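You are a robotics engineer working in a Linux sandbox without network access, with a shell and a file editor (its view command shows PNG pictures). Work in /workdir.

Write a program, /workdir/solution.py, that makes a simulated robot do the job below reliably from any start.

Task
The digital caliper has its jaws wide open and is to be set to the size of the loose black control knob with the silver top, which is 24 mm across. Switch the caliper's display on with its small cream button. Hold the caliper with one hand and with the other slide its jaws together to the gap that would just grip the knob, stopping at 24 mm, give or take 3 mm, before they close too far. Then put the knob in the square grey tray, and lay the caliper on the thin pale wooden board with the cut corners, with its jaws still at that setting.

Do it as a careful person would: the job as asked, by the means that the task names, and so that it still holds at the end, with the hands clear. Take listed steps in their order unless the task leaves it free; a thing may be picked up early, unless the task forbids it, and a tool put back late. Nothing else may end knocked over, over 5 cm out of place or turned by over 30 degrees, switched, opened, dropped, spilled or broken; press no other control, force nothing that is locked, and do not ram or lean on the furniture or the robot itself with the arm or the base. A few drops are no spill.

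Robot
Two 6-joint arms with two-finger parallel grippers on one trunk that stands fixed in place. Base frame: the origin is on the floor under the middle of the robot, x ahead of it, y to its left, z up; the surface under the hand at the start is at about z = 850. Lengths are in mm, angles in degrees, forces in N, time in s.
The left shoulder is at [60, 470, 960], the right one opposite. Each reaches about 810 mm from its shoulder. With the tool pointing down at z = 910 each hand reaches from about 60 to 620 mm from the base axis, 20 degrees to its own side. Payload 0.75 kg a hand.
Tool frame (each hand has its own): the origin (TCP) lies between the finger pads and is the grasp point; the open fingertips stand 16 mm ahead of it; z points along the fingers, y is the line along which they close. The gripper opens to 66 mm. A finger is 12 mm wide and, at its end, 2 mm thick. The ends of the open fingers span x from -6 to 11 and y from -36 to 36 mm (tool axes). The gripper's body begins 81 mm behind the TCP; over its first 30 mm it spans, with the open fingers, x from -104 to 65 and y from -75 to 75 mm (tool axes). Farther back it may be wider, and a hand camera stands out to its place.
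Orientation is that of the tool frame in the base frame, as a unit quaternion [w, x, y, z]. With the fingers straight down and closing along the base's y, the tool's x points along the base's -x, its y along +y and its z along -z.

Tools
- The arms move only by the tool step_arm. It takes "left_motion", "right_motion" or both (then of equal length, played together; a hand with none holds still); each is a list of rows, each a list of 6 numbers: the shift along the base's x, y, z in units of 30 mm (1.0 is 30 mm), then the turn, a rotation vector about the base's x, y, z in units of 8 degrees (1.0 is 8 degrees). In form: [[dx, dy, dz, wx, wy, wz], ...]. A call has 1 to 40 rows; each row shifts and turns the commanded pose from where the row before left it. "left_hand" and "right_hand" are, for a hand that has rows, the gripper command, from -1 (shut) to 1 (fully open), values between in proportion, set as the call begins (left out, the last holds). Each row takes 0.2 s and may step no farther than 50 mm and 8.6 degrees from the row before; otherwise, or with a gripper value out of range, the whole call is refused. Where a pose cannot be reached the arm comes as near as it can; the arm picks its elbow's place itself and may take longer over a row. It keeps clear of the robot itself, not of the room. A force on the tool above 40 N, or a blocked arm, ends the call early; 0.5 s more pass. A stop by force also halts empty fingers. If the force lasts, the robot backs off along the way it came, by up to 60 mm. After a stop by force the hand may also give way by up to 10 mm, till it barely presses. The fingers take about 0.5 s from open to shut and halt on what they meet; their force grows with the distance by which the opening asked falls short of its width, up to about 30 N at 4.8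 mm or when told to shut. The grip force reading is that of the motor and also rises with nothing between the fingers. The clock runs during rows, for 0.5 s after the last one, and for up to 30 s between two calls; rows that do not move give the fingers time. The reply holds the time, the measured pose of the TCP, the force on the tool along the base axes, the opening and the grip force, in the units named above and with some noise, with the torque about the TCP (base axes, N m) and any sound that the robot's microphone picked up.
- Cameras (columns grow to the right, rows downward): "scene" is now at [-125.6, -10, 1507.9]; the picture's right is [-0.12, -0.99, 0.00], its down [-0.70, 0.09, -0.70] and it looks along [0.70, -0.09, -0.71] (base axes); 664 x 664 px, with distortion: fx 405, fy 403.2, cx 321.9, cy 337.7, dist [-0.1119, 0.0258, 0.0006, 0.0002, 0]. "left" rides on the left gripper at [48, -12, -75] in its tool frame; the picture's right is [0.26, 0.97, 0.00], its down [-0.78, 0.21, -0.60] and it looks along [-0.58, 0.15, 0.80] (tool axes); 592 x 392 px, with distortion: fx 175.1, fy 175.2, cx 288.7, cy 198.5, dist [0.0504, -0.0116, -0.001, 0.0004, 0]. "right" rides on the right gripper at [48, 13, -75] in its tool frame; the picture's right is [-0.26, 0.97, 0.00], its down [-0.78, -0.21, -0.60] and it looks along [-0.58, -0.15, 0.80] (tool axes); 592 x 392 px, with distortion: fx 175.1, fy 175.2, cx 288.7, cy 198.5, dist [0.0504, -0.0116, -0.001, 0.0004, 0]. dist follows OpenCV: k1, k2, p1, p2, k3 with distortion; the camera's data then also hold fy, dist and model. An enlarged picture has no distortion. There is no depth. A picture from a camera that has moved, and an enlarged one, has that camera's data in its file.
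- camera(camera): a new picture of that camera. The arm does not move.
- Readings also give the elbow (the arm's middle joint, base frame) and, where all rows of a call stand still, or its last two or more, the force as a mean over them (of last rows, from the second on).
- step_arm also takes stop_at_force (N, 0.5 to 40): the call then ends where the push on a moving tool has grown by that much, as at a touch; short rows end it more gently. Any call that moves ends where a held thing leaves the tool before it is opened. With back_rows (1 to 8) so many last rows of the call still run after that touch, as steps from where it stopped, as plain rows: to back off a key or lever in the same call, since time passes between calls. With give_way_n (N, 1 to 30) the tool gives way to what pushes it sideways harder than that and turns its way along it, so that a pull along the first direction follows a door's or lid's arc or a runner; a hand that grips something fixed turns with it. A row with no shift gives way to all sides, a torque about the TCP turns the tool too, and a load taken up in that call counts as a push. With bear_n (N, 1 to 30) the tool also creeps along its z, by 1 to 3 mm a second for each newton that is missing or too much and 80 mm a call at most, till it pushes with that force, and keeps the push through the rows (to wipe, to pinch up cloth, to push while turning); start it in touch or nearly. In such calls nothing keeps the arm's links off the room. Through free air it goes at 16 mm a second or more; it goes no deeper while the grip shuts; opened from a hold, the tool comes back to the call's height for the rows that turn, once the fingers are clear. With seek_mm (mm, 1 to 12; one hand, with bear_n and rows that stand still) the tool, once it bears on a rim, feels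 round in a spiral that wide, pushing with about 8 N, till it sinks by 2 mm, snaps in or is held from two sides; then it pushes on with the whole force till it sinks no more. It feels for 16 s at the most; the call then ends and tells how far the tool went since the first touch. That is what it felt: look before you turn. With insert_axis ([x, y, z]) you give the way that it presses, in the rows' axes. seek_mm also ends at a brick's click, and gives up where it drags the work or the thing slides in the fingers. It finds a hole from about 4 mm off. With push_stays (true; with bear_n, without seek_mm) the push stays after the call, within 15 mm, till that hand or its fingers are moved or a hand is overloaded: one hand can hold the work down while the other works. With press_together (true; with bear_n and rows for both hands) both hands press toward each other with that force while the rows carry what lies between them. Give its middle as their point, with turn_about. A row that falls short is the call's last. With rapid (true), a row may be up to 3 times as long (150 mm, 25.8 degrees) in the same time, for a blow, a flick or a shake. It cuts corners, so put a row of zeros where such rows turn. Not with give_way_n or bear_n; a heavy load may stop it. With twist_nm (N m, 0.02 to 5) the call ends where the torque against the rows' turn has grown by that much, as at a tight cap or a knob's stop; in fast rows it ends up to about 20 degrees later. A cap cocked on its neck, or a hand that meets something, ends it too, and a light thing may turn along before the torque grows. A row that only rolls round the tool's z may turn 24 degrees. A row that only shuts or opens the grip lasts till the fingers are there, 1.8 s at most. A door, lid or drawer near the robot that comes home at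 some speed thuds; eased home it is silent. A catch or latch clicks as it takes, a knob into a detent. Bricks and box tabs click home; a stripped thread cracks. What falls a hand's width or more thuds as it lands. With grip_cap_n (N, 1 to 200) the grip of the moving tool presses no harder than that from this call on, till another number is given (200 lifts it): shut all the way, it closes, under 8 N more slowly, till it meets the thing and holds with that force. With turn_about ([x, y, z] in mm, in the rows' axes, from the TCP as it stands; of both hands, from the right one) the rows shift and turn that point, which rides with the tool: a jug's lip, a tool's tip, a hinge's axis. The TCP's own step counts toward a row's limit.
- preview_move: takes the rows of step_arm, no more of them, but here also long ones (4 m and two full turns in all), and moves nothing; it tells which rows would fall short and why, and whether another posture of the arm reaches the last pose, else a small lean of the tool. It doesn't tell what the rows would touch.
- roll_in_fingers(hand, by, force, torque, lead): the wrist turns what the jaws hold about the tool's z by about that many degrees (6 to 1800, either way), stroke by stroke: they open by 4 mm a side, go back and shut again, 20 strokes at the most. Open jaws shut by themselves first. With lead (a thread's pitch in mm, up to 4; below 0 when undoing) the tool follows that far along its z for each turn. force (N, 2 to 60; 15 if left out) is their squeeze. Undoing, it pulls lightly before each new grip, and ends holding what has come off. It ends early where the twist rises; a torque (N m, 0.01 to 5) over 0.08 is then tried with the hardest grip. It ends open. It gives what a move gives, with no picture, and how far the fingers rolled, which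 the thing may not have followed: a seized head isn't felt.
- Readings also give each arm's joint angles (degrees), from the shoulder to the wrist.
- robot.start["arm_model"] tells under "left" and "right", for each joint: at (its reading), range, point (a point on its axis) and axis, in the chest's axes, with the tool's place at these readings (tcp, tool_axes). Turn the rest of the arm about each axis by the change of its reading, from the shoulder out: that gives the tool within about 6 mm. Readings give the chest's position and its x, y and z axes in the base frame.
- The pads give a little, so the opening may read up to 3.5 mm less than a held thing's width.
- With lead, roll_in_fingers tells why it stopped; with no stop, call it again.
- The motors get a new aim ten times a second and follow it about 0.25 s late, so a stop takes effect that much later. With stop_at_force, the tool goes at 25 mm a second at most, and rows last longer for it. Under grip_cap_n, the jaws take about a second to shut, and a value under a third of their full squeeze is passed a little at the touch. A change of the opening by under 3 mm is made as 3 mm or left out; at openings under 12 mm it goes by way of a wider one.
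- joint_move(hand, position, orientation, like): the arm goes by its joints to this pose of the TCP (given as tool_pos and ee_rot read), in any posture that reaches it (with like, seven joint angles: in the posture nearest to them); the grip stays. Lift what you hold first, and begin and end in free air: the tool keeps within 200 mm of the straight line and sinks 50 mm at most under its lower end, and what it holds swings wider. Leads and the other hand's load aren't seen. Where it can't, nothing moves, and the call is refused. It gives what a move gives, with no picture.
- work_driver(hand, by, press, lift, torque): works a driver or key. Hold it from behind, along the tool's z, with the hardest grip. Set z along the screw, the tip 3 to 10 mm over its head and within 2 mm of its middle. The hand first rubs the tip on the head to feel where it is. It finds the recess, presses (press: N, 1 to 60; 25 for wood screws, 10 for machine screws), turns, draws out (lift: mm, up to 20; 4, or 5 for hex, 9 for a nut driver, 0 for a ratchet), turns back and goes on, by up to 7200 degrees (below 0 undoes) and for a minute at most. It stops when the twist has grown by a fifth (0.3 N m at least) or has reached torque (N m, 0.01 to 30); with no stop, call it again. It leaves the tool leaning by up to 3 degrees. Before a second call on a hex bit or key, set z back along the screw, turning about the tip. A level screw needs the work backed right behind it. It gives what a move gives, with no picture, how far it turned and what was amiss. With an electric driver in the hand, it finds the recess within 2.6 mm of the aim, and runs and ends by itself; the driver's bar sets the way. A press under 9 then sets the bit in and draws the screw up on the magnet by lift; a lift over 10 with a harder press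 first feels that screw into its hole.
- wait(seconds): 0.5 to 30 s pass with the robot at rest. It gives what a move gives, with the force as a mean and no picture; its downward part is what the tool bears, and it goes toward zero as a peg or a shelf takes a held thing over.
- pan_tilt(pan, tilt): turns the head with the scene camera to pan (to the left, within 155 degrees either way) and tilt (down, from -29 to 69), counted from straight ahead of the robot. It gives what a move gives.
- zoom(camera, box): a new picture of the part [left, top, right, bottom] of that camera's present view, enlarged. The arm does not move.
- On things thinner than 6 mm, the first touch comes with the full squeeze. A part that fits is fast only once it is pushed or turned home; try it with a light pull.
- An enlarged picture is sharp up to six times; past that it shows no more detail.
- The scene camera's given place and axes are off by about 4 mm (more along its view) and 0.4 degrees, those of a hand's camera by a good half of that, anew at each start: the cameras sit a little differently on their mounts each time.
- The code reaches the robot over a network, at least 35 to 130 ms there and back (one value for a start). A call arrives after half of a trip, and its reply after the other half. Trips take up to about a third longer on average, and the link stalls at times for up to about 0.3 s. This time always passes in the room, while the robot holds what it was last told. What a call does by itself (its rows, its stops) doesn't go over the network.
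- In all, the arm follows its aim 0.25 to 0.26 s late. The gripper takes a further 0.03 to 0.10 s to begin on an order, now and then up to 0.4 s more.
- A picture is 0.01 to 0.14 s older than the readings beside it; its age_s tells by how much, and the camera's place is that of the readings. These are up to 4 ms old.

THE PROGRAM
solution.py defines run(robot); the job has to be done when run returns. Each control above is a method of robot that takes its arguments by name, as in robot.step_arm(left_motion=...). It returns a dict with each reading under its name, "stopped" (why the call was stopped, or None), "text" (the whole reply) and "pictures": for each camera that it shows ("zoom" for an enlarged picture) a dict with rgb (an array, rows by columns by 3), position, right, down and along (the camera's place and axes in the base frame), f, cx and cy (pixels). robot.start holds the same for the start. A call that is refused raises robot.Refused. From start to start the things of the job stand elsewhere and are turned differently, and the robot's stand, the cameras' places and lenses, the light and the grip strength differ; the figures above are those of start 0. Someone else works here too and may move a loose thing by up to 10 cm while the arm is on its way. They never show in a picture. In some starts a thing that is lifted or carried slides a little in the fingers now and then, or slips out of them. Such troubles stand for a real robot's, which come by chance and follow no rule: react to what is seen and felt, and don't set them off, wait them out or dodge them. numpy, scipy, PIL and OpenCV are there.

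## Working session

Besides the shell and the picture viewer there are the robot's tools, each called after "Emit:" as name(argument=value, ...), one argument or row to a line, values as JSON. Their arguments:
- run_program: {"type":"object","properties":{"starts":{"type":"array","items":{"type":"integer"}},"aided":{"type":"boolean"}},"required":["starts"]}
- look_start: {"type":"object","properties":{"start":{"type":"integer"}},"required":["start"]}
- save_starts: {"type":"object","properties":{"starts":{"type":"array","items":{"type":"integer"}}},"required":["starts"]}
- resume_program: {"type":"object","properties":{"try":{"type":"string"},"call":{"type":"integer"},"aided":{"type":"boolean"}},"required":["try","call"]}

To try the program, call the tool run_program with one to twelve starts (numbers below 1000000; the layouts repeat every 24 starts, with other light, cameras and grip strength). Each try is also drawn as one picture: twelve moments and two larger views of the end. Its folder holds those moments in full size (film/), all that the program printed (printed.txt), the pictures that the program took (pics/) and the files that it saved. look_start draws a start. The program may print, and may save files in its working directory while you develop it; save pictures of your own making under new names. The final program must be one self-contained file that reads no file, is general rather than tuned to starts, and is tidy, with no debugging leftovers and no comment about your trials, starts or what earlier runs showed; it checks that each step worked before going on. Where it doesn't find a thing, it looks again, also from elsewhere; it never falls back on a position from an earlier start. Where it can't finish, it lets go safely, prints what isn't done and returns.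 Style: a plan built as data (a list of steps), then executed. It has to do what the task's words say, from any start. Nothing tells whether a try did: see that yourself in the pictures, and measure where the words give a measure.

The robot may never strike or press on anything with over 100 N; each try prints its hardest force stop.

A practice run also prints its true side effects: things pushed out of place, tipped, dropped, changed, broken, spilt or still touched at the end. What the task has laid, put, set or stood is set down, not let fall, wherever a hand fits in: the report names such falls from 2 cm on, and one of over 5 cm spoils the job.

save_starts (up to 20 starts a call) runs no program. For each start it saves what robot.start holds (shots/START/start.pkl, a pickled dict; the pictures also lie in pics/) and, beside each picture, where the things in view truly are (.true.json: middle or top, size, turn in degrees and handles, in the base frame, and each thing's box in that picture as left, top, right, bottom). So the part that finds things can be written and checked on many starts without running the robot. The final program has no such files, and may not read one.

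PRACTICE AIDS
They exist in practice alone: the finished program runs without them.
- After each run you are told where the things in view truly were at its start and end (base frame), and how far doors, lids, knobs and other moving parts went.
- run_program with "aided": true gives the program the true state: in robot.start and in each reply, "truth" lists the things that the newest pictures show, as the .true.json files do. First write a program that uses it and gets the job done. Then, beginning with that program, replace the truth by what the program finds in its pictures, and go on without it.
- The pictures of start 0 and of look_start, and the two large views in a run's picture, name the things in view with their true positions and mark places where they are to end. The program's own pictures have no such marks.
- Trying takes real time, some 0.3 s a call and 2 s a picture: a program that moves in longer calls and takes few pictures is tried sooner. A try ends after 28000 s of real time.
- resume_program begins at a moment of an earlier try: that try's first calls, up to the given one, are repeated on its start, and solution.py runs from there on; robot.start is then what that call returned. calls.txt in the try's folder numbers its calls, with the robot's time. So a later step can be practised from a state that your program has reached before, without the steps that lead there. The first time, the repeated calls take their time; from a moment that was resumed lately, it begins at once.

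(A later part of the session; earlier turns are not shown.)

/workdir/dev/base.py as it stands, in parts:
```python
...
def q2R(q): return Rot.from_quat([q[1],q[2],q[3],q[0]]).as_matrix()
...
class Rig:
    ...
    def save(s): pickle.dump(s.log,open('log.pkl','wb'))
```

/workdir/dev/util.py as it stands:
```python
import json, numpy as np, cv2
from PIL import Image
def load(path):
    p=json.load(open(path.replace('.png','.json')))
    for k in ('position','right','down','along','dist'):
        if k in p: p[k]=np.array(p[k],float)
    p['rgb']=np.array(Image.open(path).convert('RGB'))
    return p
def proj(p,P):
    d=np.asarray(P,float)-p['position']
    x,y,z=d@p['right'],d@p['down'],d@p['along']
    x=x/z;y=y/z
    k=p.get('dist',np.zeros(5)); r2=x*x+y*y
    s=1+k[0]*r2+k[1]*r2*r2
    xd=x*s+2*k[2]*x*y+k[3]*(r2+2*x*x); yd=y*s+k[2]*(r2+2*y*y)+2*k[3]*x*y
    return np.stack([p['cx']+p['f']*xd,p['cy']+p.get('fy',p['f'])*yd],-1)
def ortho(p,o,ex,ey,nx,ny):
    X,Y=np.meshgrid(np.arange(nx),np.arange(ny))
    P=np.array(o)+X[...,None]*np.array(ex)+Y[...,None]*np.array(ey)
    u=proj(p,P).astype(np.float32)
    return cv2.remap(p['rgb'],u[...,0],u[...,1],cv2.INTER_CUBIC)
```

View /tmp/a.png

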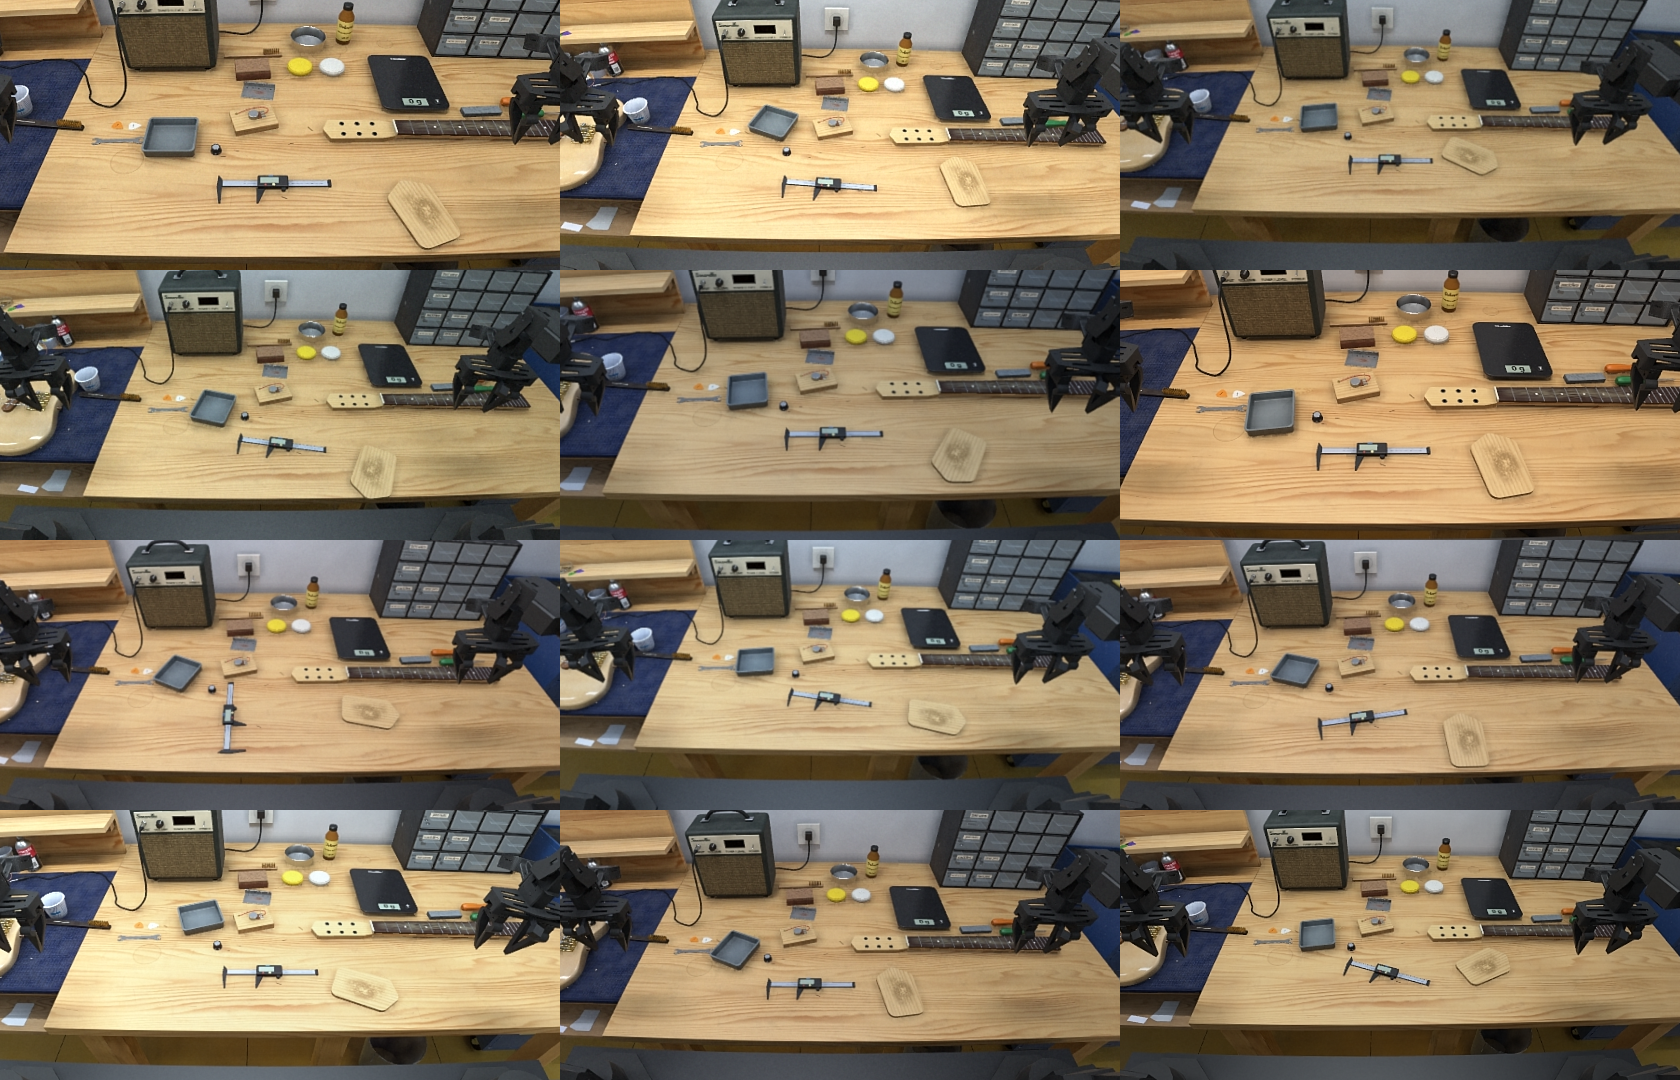

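View /tmp/b.png

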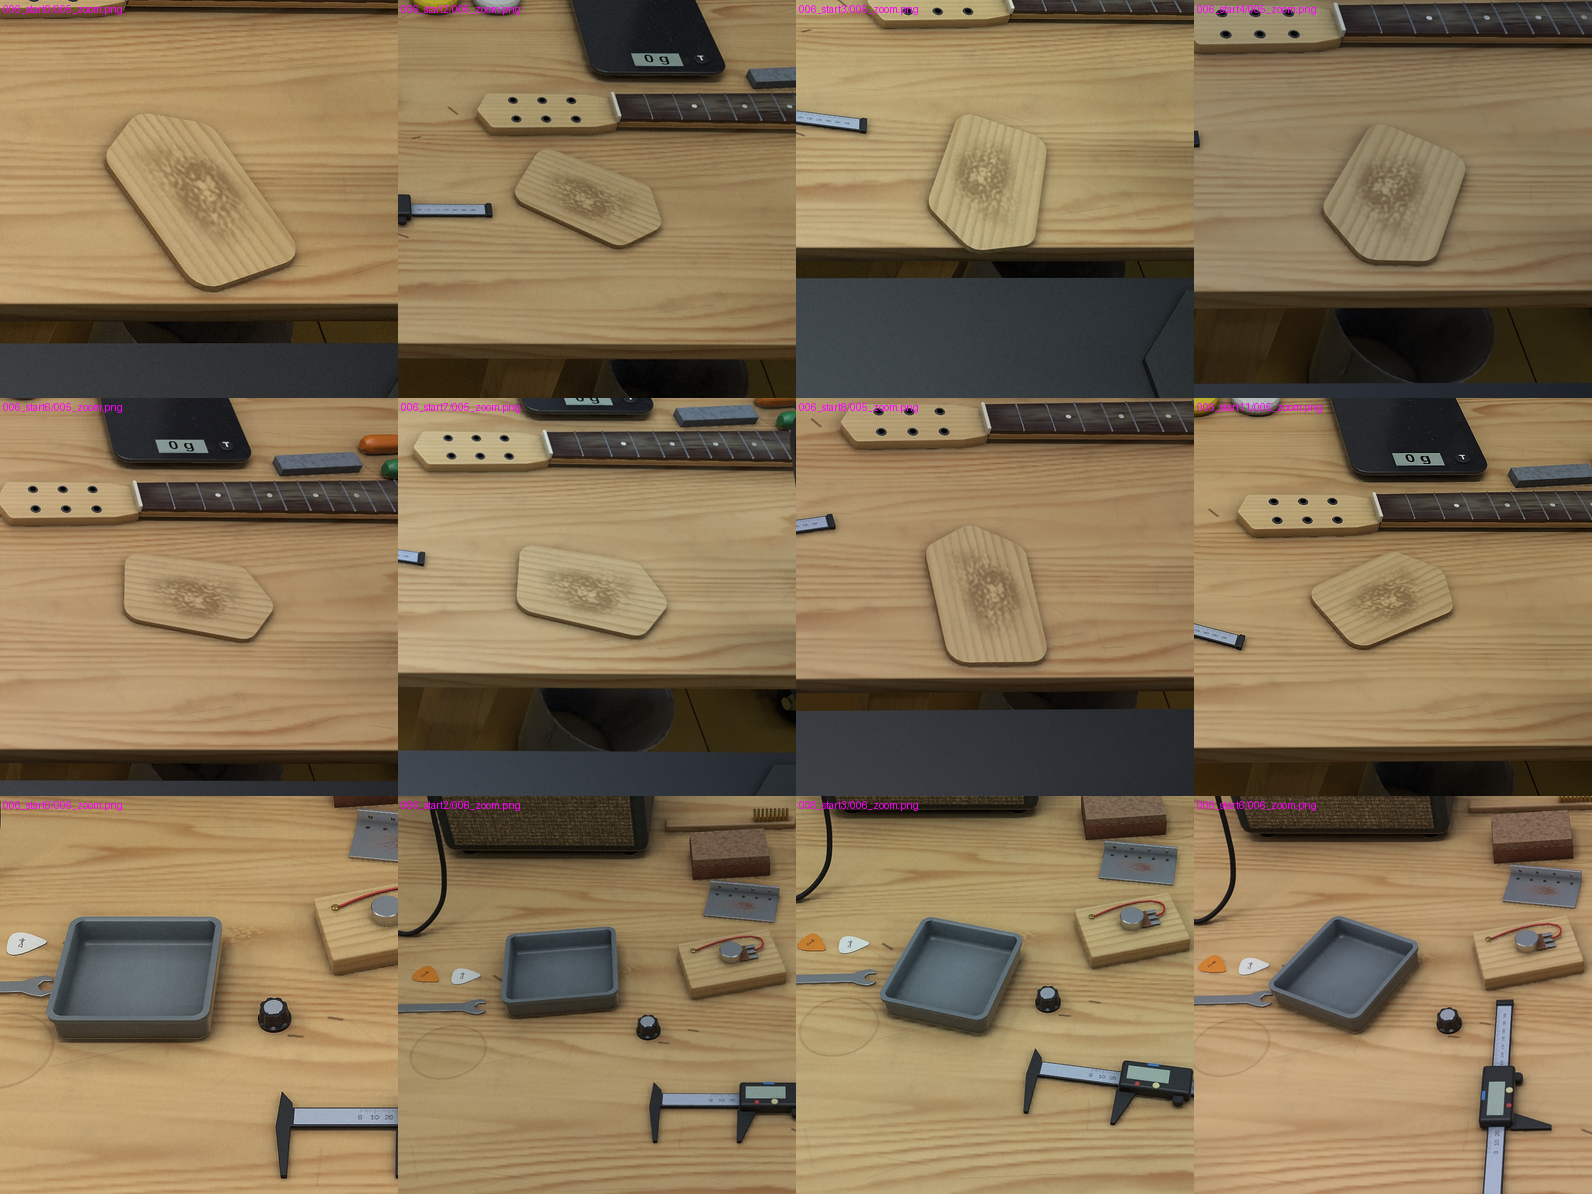

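```bash
cd /workdir && cat > dev/ba.py <<'E'
"""Bundle adjustment of the caliper's shape from zoomed pictures."""
import sys; sys.path.insert(0,'/workdir/dev')
from util import *
from scipy.spatial.transform import Rotation as Rot
from scipy.optimize import least_squares
S0=dict(zb=4.0,zj=4.0,zs=13.0,sv=6.7,s0=1.8,s1=212.,bv=8.,jt=-47.,jw=3.7,fo=-10.,fv=-8.,tu=-8.,tv=21.,iv=11.,mw=16.5,
        l0=7.5,l1=43.,lv0=-5.,lv1=9.,ru=17.3,rv=-9.7,rr=2.2,rz=13.3,cu=33.3,cv=-9.7,cr=3.,cz=14.3,bu0=23.5,bu1=33.5,bv0=11.5,bv1=14.,bz=13.3,
        c0=214.,c1=220.,cw=8.7,zc=6.,h0=1.5,h1=62.5,hv0=-14.,hv1=14.,hz=12.,hb=1.)
def edges(S,g):
    E=[]  # a,b,ztop,zbottom(None for decal)
    def chain(pts,zt,zb,close=False):
        for a,b in zip(pts,pts[1:]+pts[:1] if close else pts[1:]): E.append((a,b,zt,zb))
    def rect(u0,u1,v0,v1,z): chain([(u0,v0),(u1,v0),(u1,v1),(u0,v1)],z,None,True)
    def disc(u,v,r,z): chain([(u+r*np.cos(a),v+r*np.sin(a)) for a in np.arange(12)*np.pi/6],z,None,True)
    chain([(g-6,S['sv']),(S['s0'],S['sv']),(S['s0'],-S['sv']),(g-6,-S['sv'])],S['zb'],None)
    chain([(g+72,-S['sv']),(S['s1'],-S['sv']),(S['s1'],S['sv']),(g+72,S['sv'])],S['zb'],None)
    rect(g+S['l0'],g+S['l1'],S['lv0'],S['lv1'],S['zs'])
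    rect(g+S['bu0'],g+S['bu1'],S['bv0'],S['bv1'],S['bz'])
    disc(g+S['ru'],S['rv'],S['rr'],S['rz']); disc(g+S['cu'],S['cv'],S['cr'],S['cz'])
    chain([(0,S['iv']),(S['tu'],S['tv']),(S['fo'],S['fv']),(-S['jw'],S['jt']),(0,S['jt']),(0,-12)],S['zj'],0)
    chain([(g,-20),(g,S['jt']),(g+S['jw'],S['jt']),(g+S['jw']+(S['mw']-S['jw'])*0.8,S['jt']+(-13-S['jt'])*0.8)],S['zj'],0)
    chain([(S['c0'],-S['cw']),(S['c1'],-S['cw']),(S['c1'],S['cw']),(S['c0'],S['cw'])],S['zc'],0)
    chain([(4,-S['bv']),(g-6,-S['bv'])],S['zb'],0); chain([(g-6,S['bv']),(4,S['bv'])],S['zb'],0)
    chain([(g+72,-S['bv']),(210,-S['bv'])],S['zb'],0); chain([(210,S['bv']),(g+72,S['bv'])],S['zb'],0)
    chain([(g+S['h1']-4,S['hv1']),(g+36,S['hv1'])],S['hz'],S['hb']); chain([(g+21,S['hv1']),(g+6,S['hv1'])],S['hz'],S['hb'])
    chain([(g+20,S['hv0']),(g+44,S['hv0'])],S['hz'],S['hb'])
    return E
NS=[max(1,int(np.hypot(*(np.subtract(a,b)))/2.5)) for a,b,_,_ in edges(S0,70)]
def samples(S,g,eye,side=None):
    P=[];T=[];pol=[];sd=[]
    for k,(a,b,zt,zb) in enumerate(edges(S,g)):
        a=np.array(a,float);b=np.array(b,float);t=(b-a)/np.linalg.norm(b-a);n=np.array([t[1],-t[0]])
        vis=(eye[:2]-a)@n>0 if side is None else side[k]
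        sd.append(vis)
        z=zt if zb is None or not vis else zb
        f=(np.arange(NS[k])+.5)/NS[k]
        P.append(np.c_[a+f[:,None]*(b-a),np.full(NS[k],z)]);T.append(np.tile([*t,0],(NS[k],1)));pol+= [-1 if zb is None else 1]*NS[k]
    return np.vstack(P),np.vstack(T),np.array(pol),sd
def pose(x,T0):
    T=np.eye(4);T[:3,:3]=Rot.from_rotvec(x[3:6],degrees=True).as_matrix()
    c=np.array([100,0,5.]);T[:3,3]=x[:3]+c-T[:3,:3]@c
    return T0@T
def tf(T,P): return P@T[:3,:3].T+T[:3,3]
def match(p,T,S,g,L):
    eye=tf(np.linalg.inv(T),p['position'])
    P,Tn,pol,sd=samples(S,g,eye)
    u=proj(p,tf(T,P));t=proj(p,tf(T,P+Tn*.1))-u;t/=np.linalg.norm(t,axis=1)[:,None]
    n=np.c_[-t[:,1],t[:,0]]
    s=np.arange(-L,L+.1,.5);q=(u[:,None]+s[None,:,None]*n[:,None]).astype(np.float32)
    pr=cv2.remap(p['L'],q[...,0],q[...,1],cv2.INTER_LINEAR,borderMode=cv2.BORDER_CONSTANT,borderValue=np.nan)
    d=np.nan_to_num(np.gradient(pr,axis=1)*pol[:,None]);d2=d*np.exp(-.5*(s/L)**2)
    k=np.clip(d2.argmax(1),1,len(s)-2);i=np.arange(len(k))
    a,b,c=d[i,k-1],d[i,k],d[i,k+1]
    off=s[k]+.5*np.clip(.5*(a-c)/np.minimum(a-2*b+c,-1e-6),-1,1)
    w=np.clip(b/4-.3,0,1)*(b>=a)*(b>=c)*((tf(T,P)-p['position'])@p['along']>10)
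    return u+off[:,None]*n,n,w,sd,u
def prep(f):
    p=load(f);p['L']=cv2.GaussianBlur(p['rgb'].astype(np.float32)@np.float32([.45,.35,.2]),(0,0),.8);p['name']=f;return p
def fit(p,T0,S,g,Ls=(30,20,14,10,6,4,3)):
    x=np.zeros(6)
    for L in Ls:
        for _ in range(2):
            m,n,w,sd,u=match(p,pose(x,T0),S,g,L)
            P=samples(S,g,np.zeros(3),sd)[0]
            x=least_squares(lambda x:np.r_[w*((proj(p,tf(pose(x,T0),P))-m)*n).sum(1),x*.02*L],x,loss='cauchy',f_scale=L/5).x
    r=((u-m)*n).sum(1)
    return x,np.mean((abs(r)<1)&(w>.3))
def calT(c,yaw):
    T=np.eye(4);T[:3,:3]=Rot.from_euler('z',yaw,degrees=True).as_matrix();T[:3,3]=np.array([c[0],c[1],850.])-T[:3,:3]@[105,-13,0];return T
if __name__=='__main__':
    A=calT([347.4,-24],-90);B=calT([363.6,-92.3],-92)
    D=[(f'runs/003_start0/pics/{k}_zoom.png',A) for k in('001','002','005','006','009')]+[(f'runs/005_start0/pics/{k}_zoom.png',B) for k in('013','016','023','026','030','033','041')]
    D+=[(f'runs/006_start{s}/pics/004_zoom.png',calT(c,y)) for s,c,y in[(0,[347,-24],-90),(6,[363,74],1),(11,[396,-11],-109),(8,[341,41],-80)]]
    V=[]
    for f,T in D:
        p=prep(f);x,q=fit(p,T,S0,70);print(f,x.round(1),round(q,2));V.append([p,pose(x,T)])
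    keys=list(S0);S=dict(S0)
    for it in range(4):
        M=[match(p,T,S,70,3.5) for p,T in V]
        s0=np.array([S[k] for k in keys]); p0=np.array([S0[k] for k in keys])
        def res(x):
            Sx=dict(zip(keys,x[:len(keys)]));out=[(x[:len(keys)]-p0)*.3]
            for j,((p,T),(m,n,w,sd,u)) in enumerate(zip(V,M)):
                P=samples(Sx,70,np.zeros(3),sd)[0];y=x[len(keys)+6*j:][:6]
                out.append(w*((proj(p,tf(pose(y,T),P))-m)*n).sum(1))
            return np.concatenate(out)
        x=least_squares(res,np.r_[s0,np.zeros(6*len(V))],loss='cauchy',f_scale=.5,max_nfev=8).x
        S=dict(zip(keys,x[:len(keys)]))
        for j,v in enumerate(V): v[1]=pose(x[len(keys)+6*j:][:6],v[1])
    print({k:round(float(v),2) for k,v in S.items()})
    ims=[]
    for (p,T),(f,T0) in zip(V,D):
        m,n,w,sd,u=match(p,T,S,70,3);r=((u-m)*n).sum(1)
        d=np.linalg.inv(T0)@T
        print(f,(tf(d,np.array([100,0,5.]))-[100,0,5]).round(1),Rot.from_matrix(d[:3,:3]).as_rotvec(degrees=True).round(1),round(np.mean((abs(r)<1)&(w>.3)),2))
        im=p['rgb'].copy()
        for a,ok in zip(u,(abs(r)<1)&(w>.3)):
            if abs(a).max()<2000: cv2.circle(im,tuple(int(v) for v in a.round()),1,(0,255,0) if ok else (255,0,255),-1)
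        ims.append(im[:393,:592])
    Image.fromarray(np.vstack([np.hstack(ims[i:i+3]) for i in(3,6,9)])).save('/tmp/a.png')
E
time python3 dev/ba.py
```

```text
runs/003_start0/pics/001_zoom.png [ 1.5  1.5  1.1  1.  -0.2 -0.2] 0.69
runs/003_start0/pics/002_zoom.png [ 1.9 -3.3  7.3  1.9 -0.6 -0.5] 0.24
runs/003_start0/pics/005_zoom.png [-0.2  6.  -6.1  7.3  1.6 -1.3] 0.31
runs/003_start0/pics/006_zoom.png [ 0.7  4.1 -1.9  0.7 -0.3 -2. ] 0.56
runs/003_start0/pics/009_zoom.png [-0.9  5.3 -6.3  7.1  0.9 -1.3] 0.23
runs/005_start0/pics/013_zoom.png [ 0.3  1.6 -1.4 -0.3 -0.2 -1.7] 0.42
runs/005_start0/pics/016_zoom.png [-1.3 -0.5 -0.4  2.6 -1.4 -2.7] 0.41
runs/005_start0/pics/023_zoom.png [-0.6  4.7 -4.   6.8  0.3 -1.3] 0.37
runs/005_start0/pics/026_zoom.png [-3.5 -1.5  3.7  1.6  0.6 -1.6] 0.46
runs/005_start0/pics/030_zoom.png [-3.   1.1 -1.8  2.4 -0.5 -2.2] 0.49
runs/005_start0/pics/033_zoom.png [-3.7 -0.6 -4.   0.6 -1.1 -1.2] 0.48
runs/005_start0/pics/041_zoom.png [-3.6 -0.7  2.6 -2.5 -1.7  1.3] 0.7
runs/006_start0/pics/004_zoom.png [ 1.   2.1  0.6  1.4 -0.2 -0.2] 0.74
runs/006_start6/pics/004_zoom.png [-6.2 -0.9 10.2  1.1 -0.2  0. ] 0.84
runs/006_start11/pics/004_zoom.png [-0.  -2.8  2.8 -1.1  0.1  0.3] 0.86
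runs/006_start8/pics/004_zoom.png [-6.5 -2.5  7.9 -0.1 -0.2 -0.1] 0.84
{'zb': 3.87, 'zj': 3.38, 'zs': 13.01, 'sv': 6.56, 's0': 1.86, 's1': 212.77, 'bv': 7.7, 'jt': -46.84, 'jw': 3.96, 'fo': -9.98, 'fv': -8.24, 'tu': -7.86, 'tv': 21.79, 'iv': 11.98, 'mw': 17.19, 'l0': 7.72, 'l1': 43.84, 'lv0': -6.06, 'lv1': 8.09, 'ru': 17.7, 'rv': -10.62, 'rr': 2.16, 'rz': 13.25, 'cu': 33.76, 'cv': -10.22, 'cr': 3.16, 'cz': 13.64, 'bu0': 23.77, 'bu1': 33.69, 'bv0': 10.59, 'bv1': 13.19, 'bz': 13.18, 'c0': 214.0, 'c1': 220.61, 'cw': 25.18, 'zc': 4.44, 'h0': 1.5, 'h1': 62.5, 'hv0': -12.58, 'hv1': 14.32, 'hz': 11.47, 'hb': -2.34}
runs/003_start0/pics/001_zoom.png [ 1.3  3.2 -0.6] [-0.6  0.2  0.1] 0.84
runs/003_start0/pics/002_zoom.png [ 1.4  3.3 -0.9] [-0.1  0.1  0.1] 0.32
runs/003_start0/pics/005_zoom.png [ 0.5  4.1 -1.4] [ 1.9 -0.3 -2. ] 0.43
runs/003_start0/pics/006_zoom.png [ 0.5  3.9 -1.1] [ 1.9 -0.5 -2.1] 0.84
runs/003_start0/pics/009_zoom.png [-0.3  3.3 -2.1] [ 2.  -0.2 -1.8] 0.3
runs/005_start0/pics/013_zoom.png [ 0.2  1.1 -0.4] [ 1.8 -0.5 -1.8] 0.59
runs/005_start0/pics/016_zoom.png [-1.4  0.5 -1.3] [ 1.6 -0.8 -2. ] 0.6
runs/005_start0/pics/023_zoom.png [ 0.2  4.7 -2.7] [ 1.3 -1.3 -1.6] 0.49
runs/005_start0/pics/026_zoom.png [-4.1  0.8  2.9] [ 1.3  1.2 -0.4] 0.48
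runs/005_start0/pics/030_zoom.png [-3.   1.8 -0.9] [ 2.  -0.7 -1.6] 0.61
runs/005_start0/pics/033_zoom.png [-2.2 -1.  -2.6] [ 0.5 -1.4 -1.3] 0.61
runs/005_start0/pics/041_zoom.png [-5.  -0.9  3.3] [-2.7 -1.2  1.4] 0.84
runs/006_start0/pics/004_zoom.png [ 0.8  3.8 -0.9] [-0.3  0.2  0.1] 0.79
runs/006_start6/pics/004_zoom.png [-8.9 -1.2 13.2] [-0.2  0.5  0.1] 0.92
runs/006_start11/pics/004_zoom.png [-0.8 -1.9  1.8] [-0.1 -0.   0.2] 0.91
runs/006_start8/pics/004_zoom.png [-6.8 -1.4  6.8] [-0.1  0.1  0.2] 0.9
real	1m0.696s
user	1m4.636s
sys	0m0.263s
```

View /tmp/a.png

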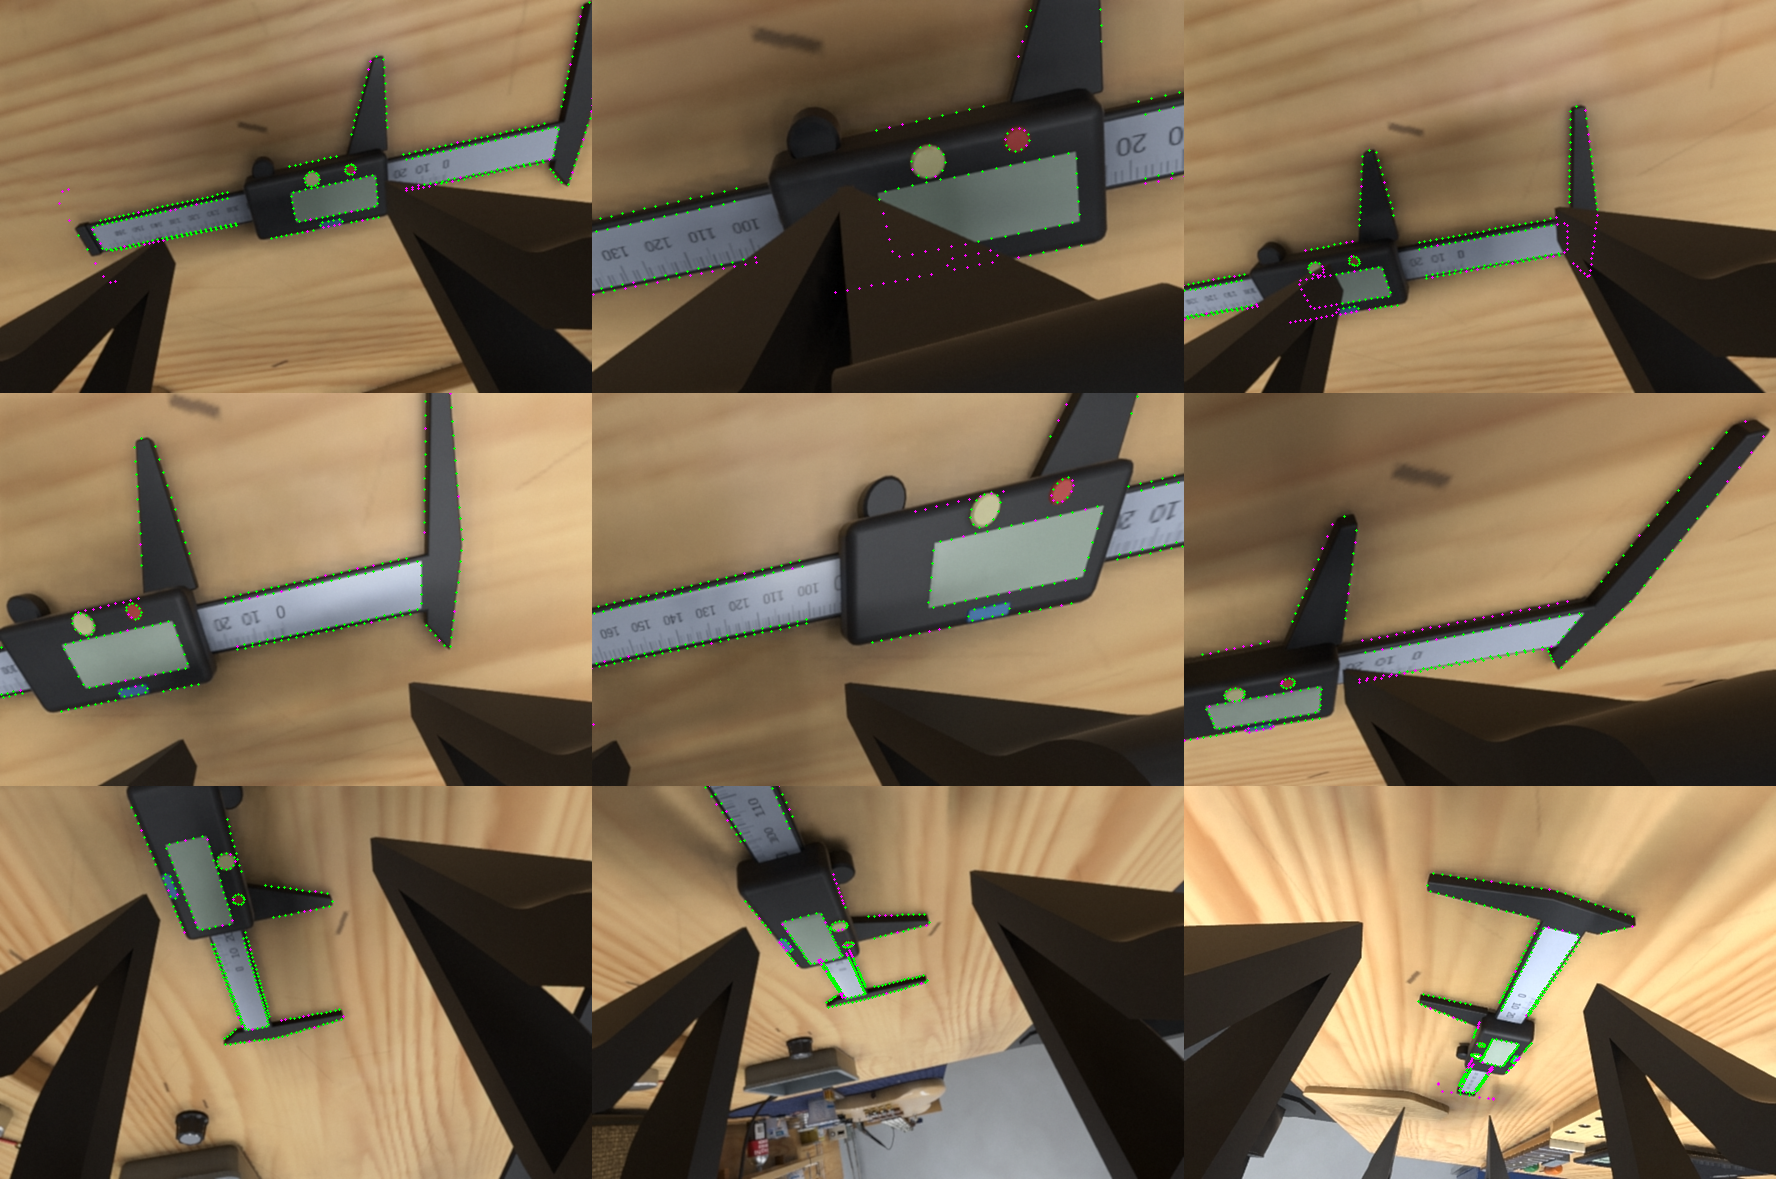

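```bash
cd /workdir && cat > dev/bafinger.py <<'E'
import sys,pickle; sys.path.insert(0,'/workdir/dev')
from util import *
from base import q2R
from scipy.spatial.transform import Rotation as Rot
from scipy.optimize import least_squares
V=[]
for s in range(28):
    d=pickle.load(open(f'shots/{s}/start.pkl','rb'))
    for h in('left','right'):
        p=dict(d['pictures'][h]);R=q2R(np.array(d[h+'_ee_rot'])/np.linalg.norm(d[h+'_ee_rot']));t=np.array(d[h+'_tool_pos'])
        p['position']=R.T@(p['position']-t)
        for k in('right','down','along'):p[k]=R.T@p[k]
        p['L']=cv2.GaussianBlur(p['rgb'].astype(np.float32)@np.float32([.45,.35,.2]),(0,0),.6);p['w']=d[h+'_width']
        V.append(p)
        if s<5: print(s,h,p['position'].round(1),p['along'].round(2),p['f'],p['rgb'].shape,p['w'])
S0=np.array([5,-3,1.,16,9,-16]) # xa,xb,t, x1,t1,x2
def samples(S,w):
    xa,xb,t,x1,t1,x2=S;P=[];T=[]
    for sg in(1,-1):
        ch=np.array([(x1,w/2+t1,-10),(xa,w/2+t,16),(xa,w/2,16),(xb,w/2,16),(x2,w/2,-10)])*[1,sg,1]
        for k,n in((0,14),(2,6),(3,14)):
            a,b=ch[k],ch[k+1];f=(np.arange(n)+1)/(n+1)
            P.append(a+f[:,None]*(b-a));T.append(np.tile((b-a)/np.linalg.norm(b-a)*sg,(n,1)))
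    return np.vstack(P),np.vstack(T)
def match(p,S,d,L):
    P,Tn=samples(S,p['w']);P=P+d
    u=proj(p,P);t=proj(p,P+Tn*.1)-u;t/=np.linalg.norm(t,axis=1)[:,None]
    n=np.c_[-t[:,1],t[:,0]]
    s=np.arange(-L,L+.1,.5);q=(u[:,None]+s[None,:,None]*n[:,None]).astype(np.float32)
    pr=cv2.remap(p['L'],q[...,0],q[...,1],cv2.INTER_LINEAR)
    d=np.gradient(pr,axis=1);d2=d*np.exp(-.5*(s/L)**2)
    k=np.clip(d2.argmax(1),1,len(s)-2);i=np.arange(len(k))
    a,b,c=d[i,k-1],d[i,k],d[i,k+1]
    off=s[k]+.5*np.clip(.5*(a-c)/np.minimum(a-2*b+c,-1e-6),-1,1)
    return u+off[:,None]*n,n,np.clip(b/6-.5,0,1)*(b>=a)*(b>=c),u
S=S0.copy();D=np.zeros((len(V),3))
for L in(20,14,10,6,4,3):
    M=[match(p,S,d,L) for p,d in zip(V,D)]
    def res(x):
        out=[x[6:]*.3]
        for j,(p,(m,n,w,u)) in enumerate(zip(V,M)):
            out.append(w*((proj(p,samples(x[:6],p['w'])[0]+x[6+3*j:][:3])-m)*n).sum(1))
        return np.concatenate(out)
    x=least_squares(res,np.r_[S,D.ravel()],loss='cauchy',f_scale=L/5,max_nfev=6).x
    S=x[:6];D=x[6:].reshape(-1,3);print(L,S.round(2),D.mean(0).round(2),D.std(0).round(2))
print(D.round(1).tolist())
print([round(float(np.mean((abs(((u-m)*n).sum(1))<.7)&(w>.3))),2) for m,n,w,u in M])
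ims=[]
for p,d in list(zip(V,D))[:6]:
    im=cv2.resize(p['rgb'],None,fx=2,fy=2)
    for a in match(p,S,d,3)[3]: cv2.circle(im,tuple(int(v) for v in (a*2+.5).round()),1,(0,255,0),-1)
    ims.append(im[220:560,300:900])
Image.fromarray(np.vstack([np.hstack(ims[i:i+3]) for i in(0,3)])).save('/tmp/a.png')
E
time python3 dev/bafinger.py
cat > /tmp/r.py <<'E'
import sys; sys.path.insert(0,'/workdir/dev')
from util import *
def view(f,c,yaw,z,s,w,h):
    p=load(f);a=np.radians(yaw);ex=np.array([np.cos(a),np.sin(a),0]);ey=np.array([np.sin(a),-np.cos(a),0])
    im=ortho(p,np.array([*c,z])-ex*w/2-ey*h/2,ex/s,ey/s,w*s,h*s)
    st=10 if s<6 else 5
    for i in range(0,w+1,st): cv2.line(im,(i*s,0),(i*s,6+6*(i==w//2)),(255,0,0),1)
    for i in range(0,h+1,st): cv2.line(im,(0,i*s),(6+6*(i==h//2),i*s),(255,0,0),1)
    return im
a=[view('runs/006_start0/pics/005_zoom.png',[291,-307],19,858,4,200,140),view('runs/006_start11/pics/005_zoom.png',[430,-285],-63,858,4,200,140)]
b=[view('runs/006_start0/pics/006_zoom.png',[480,200],-90,875,4,200,140),view('runs/006_start0/pics/006_zoom.png',[450,100],-90,864,8,100,70)]
Image.fromarray(np.vstack([np.hstack(a),np.hstack(b)])).save('/tmp/b.png')
E
python3 /tmp/r.py
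```

```text
0 left [ 47.7 -13.1 -74.8] [-0.58  0.15  0.8 ] 175.1 (392, 592, 3) 65.9
0 right [ 48.4  11.5 -74.6] [-0.58 -0.15  0.8 ] 175.1 (392, 592, 3) 65.9
1 left [ 47.3 -12.4 -74.9] [-0.58  0.15  0.8 ] 175.1 (392, 592, 3) 65.9
1 right [ 47.   11.9 -74.7] [-0.58 -0.15  0.8 ] 175.1 (392, 592, 3) 65.9
2 left [ 47.3 -12.2 -75.1] [-0.58  0.15  0.8 ] 175.1 (392, 592, 3) 65.9
2 right [ 46.7  13.3 -74.8] [-0.58 -0.15  0.8 ] 175.1 (392, 592, 3) 65.9
3 left [ 48.1 -12.8 -75.3] [-0.58  0.15  0.8 ] 175.1 (392, 592, 3) 66.0
3 right [ 48.9  13.1 -74.8] [-0.58 -0.15  0.8 ] 175.1 (392, 592, 3) 66.0
4 left [ 47.2 -12.3 -75.2] [-0.58  0.16  0.8 ] 175.1 (392, 592, 3) 66.0
4 right [ 46.5  12.5 -74.7] [-0.57 -0.15  0.8 ] 175.1 (392, 592, 3) 66.0
20 [ 8.61 -0.45  2.57 14.75 10.65 -2.92] [ 0.32 -0.53 -0.2 ] [1.87 1.57 1.2 ]
14 [ 8.16 -1.22  3.   14.04 11.97 -5.85] [ 0.23 -0.54 -0.15] [1.86 1.48 1.98]
10 [ 8.5  -1.12  2.54 14.04 12.72 -5.71] [-0.01 -0.53 -0.17] [1.91 1.49 2.43]
6 [ 8.66 -1.08  2.06 14.12 12.52 -5.78] [-0.01 -0.53 -0.26] [1.91 1.49 2.48]
4 [ 8.7  -1.03  1.93 14.12 12.54 -5.9 ] [-0.01 -0.52 -0.3 ] [1.91 1.49 2.49]
3 [ 8.72 -1.01  1.89 14.15 12.52 -6.02] [-0.01 -0.51 -0.38] [1.91 1.5  2.51]
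[[0.9, -5.6, 0.1], [-1.8, -2.3, 0.3], [1.4, -1.0, -2.6], [0.6, 0.5, -3.6], [-2.5, 0.4, 5.0], [-0.6, -0.3, -1.6], [-0.5, -1.7, -5.5], [2.0, 1.9, -1.5], [-0.4, -1.2, -1.2], [-0.8, -0.6, -4.3], [3.8, 0.5, -4.5], [-1.1, -2.5, 6.8], [-0.1, -0.5, -1.3], [-2.8, 0.6, 1.8], [0.5, 0.2, 0.4], [2.3, -2.2, -0.9], [-0.5, -4.0, -0.4], [-1.6, -0.5, 0.2], [2.3, -0.8, -0.8], [0.8, 0.0, 0.6], [2.0, -2.4, -1.8], [-0.4, -0.5, 1.7], [-3.3, -1.8, 2.0], [-1.8, 0.1, 1.0], [0.1, -0.8, -1.4], [-4.1, -0.3, 0.0], [-0.5, 0.4, 1.5], [2.9, 1.0, -2.3], [-1.7, -2.6, 2.5], [0.0, 1.1, -2.2], [1.7, -0.6, 0.3], [1.7, 1.0, 1.1], [-1.9, -0.1, 0.9], [-0.5, 1.7, -0.9], [0.8, -0.5, 1.1], [1.1, 1.2, -1.6], [-0.4, -0.6, 3.4], [0.2, -1.0, -1.1], [0.3, -2.5, -0.4], [2.7, -0.1, -3.8], [3.4, -0.4, -3.3], [2.1, 2.3, -0.5], [-2.3, -0.1, 1.3], [2.3, 1.5, -1.7], [0.5, -2.0, -3.5], [0.7, -1.4, -4.5], [-1.7, -2.2, -3.2], [3.1, 0.4, -0.5], [-3.7, -2.2, 3.2], [-1.7, -2.0, -2.7], [-1.6, 0.6, 2.9], [2.3, -0.2, -0.4], [-2.8, 1.7, 5.8], [1.8, 0.5, 0.3], [-2.7, 1.0, -0.3], [-0.8, 0.2, -1.0]]
[0.9, 0.79, 0.84, 0.78, 0.81, 0.84, 0.75, 0.85, 0.75, 0.82, 0.78, 0.82, 0.75, 0.82, 0.82, 0.82, 0.9, 0.71, 0.84, 0.9, 0.85, 0.88, 0.87, 0.75, 0.88, 0.88, 0.9, 0.93, 0.93, 0.84, 0.84, 0.72, 0.85, 0.91, 0.85, 0.87, 0.87, 0.82, 0.75, 0.78, 0.91, 0.82, 0.71, 0.75, 0.78, 0.74, 0.85, 0.78, 0.9, 0.75, 0.88, 0.79, 0.84, 0.85, 0.79, 0.87]
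real	0m38.497s
user	0m44.717s
sys	0m0.308s
```

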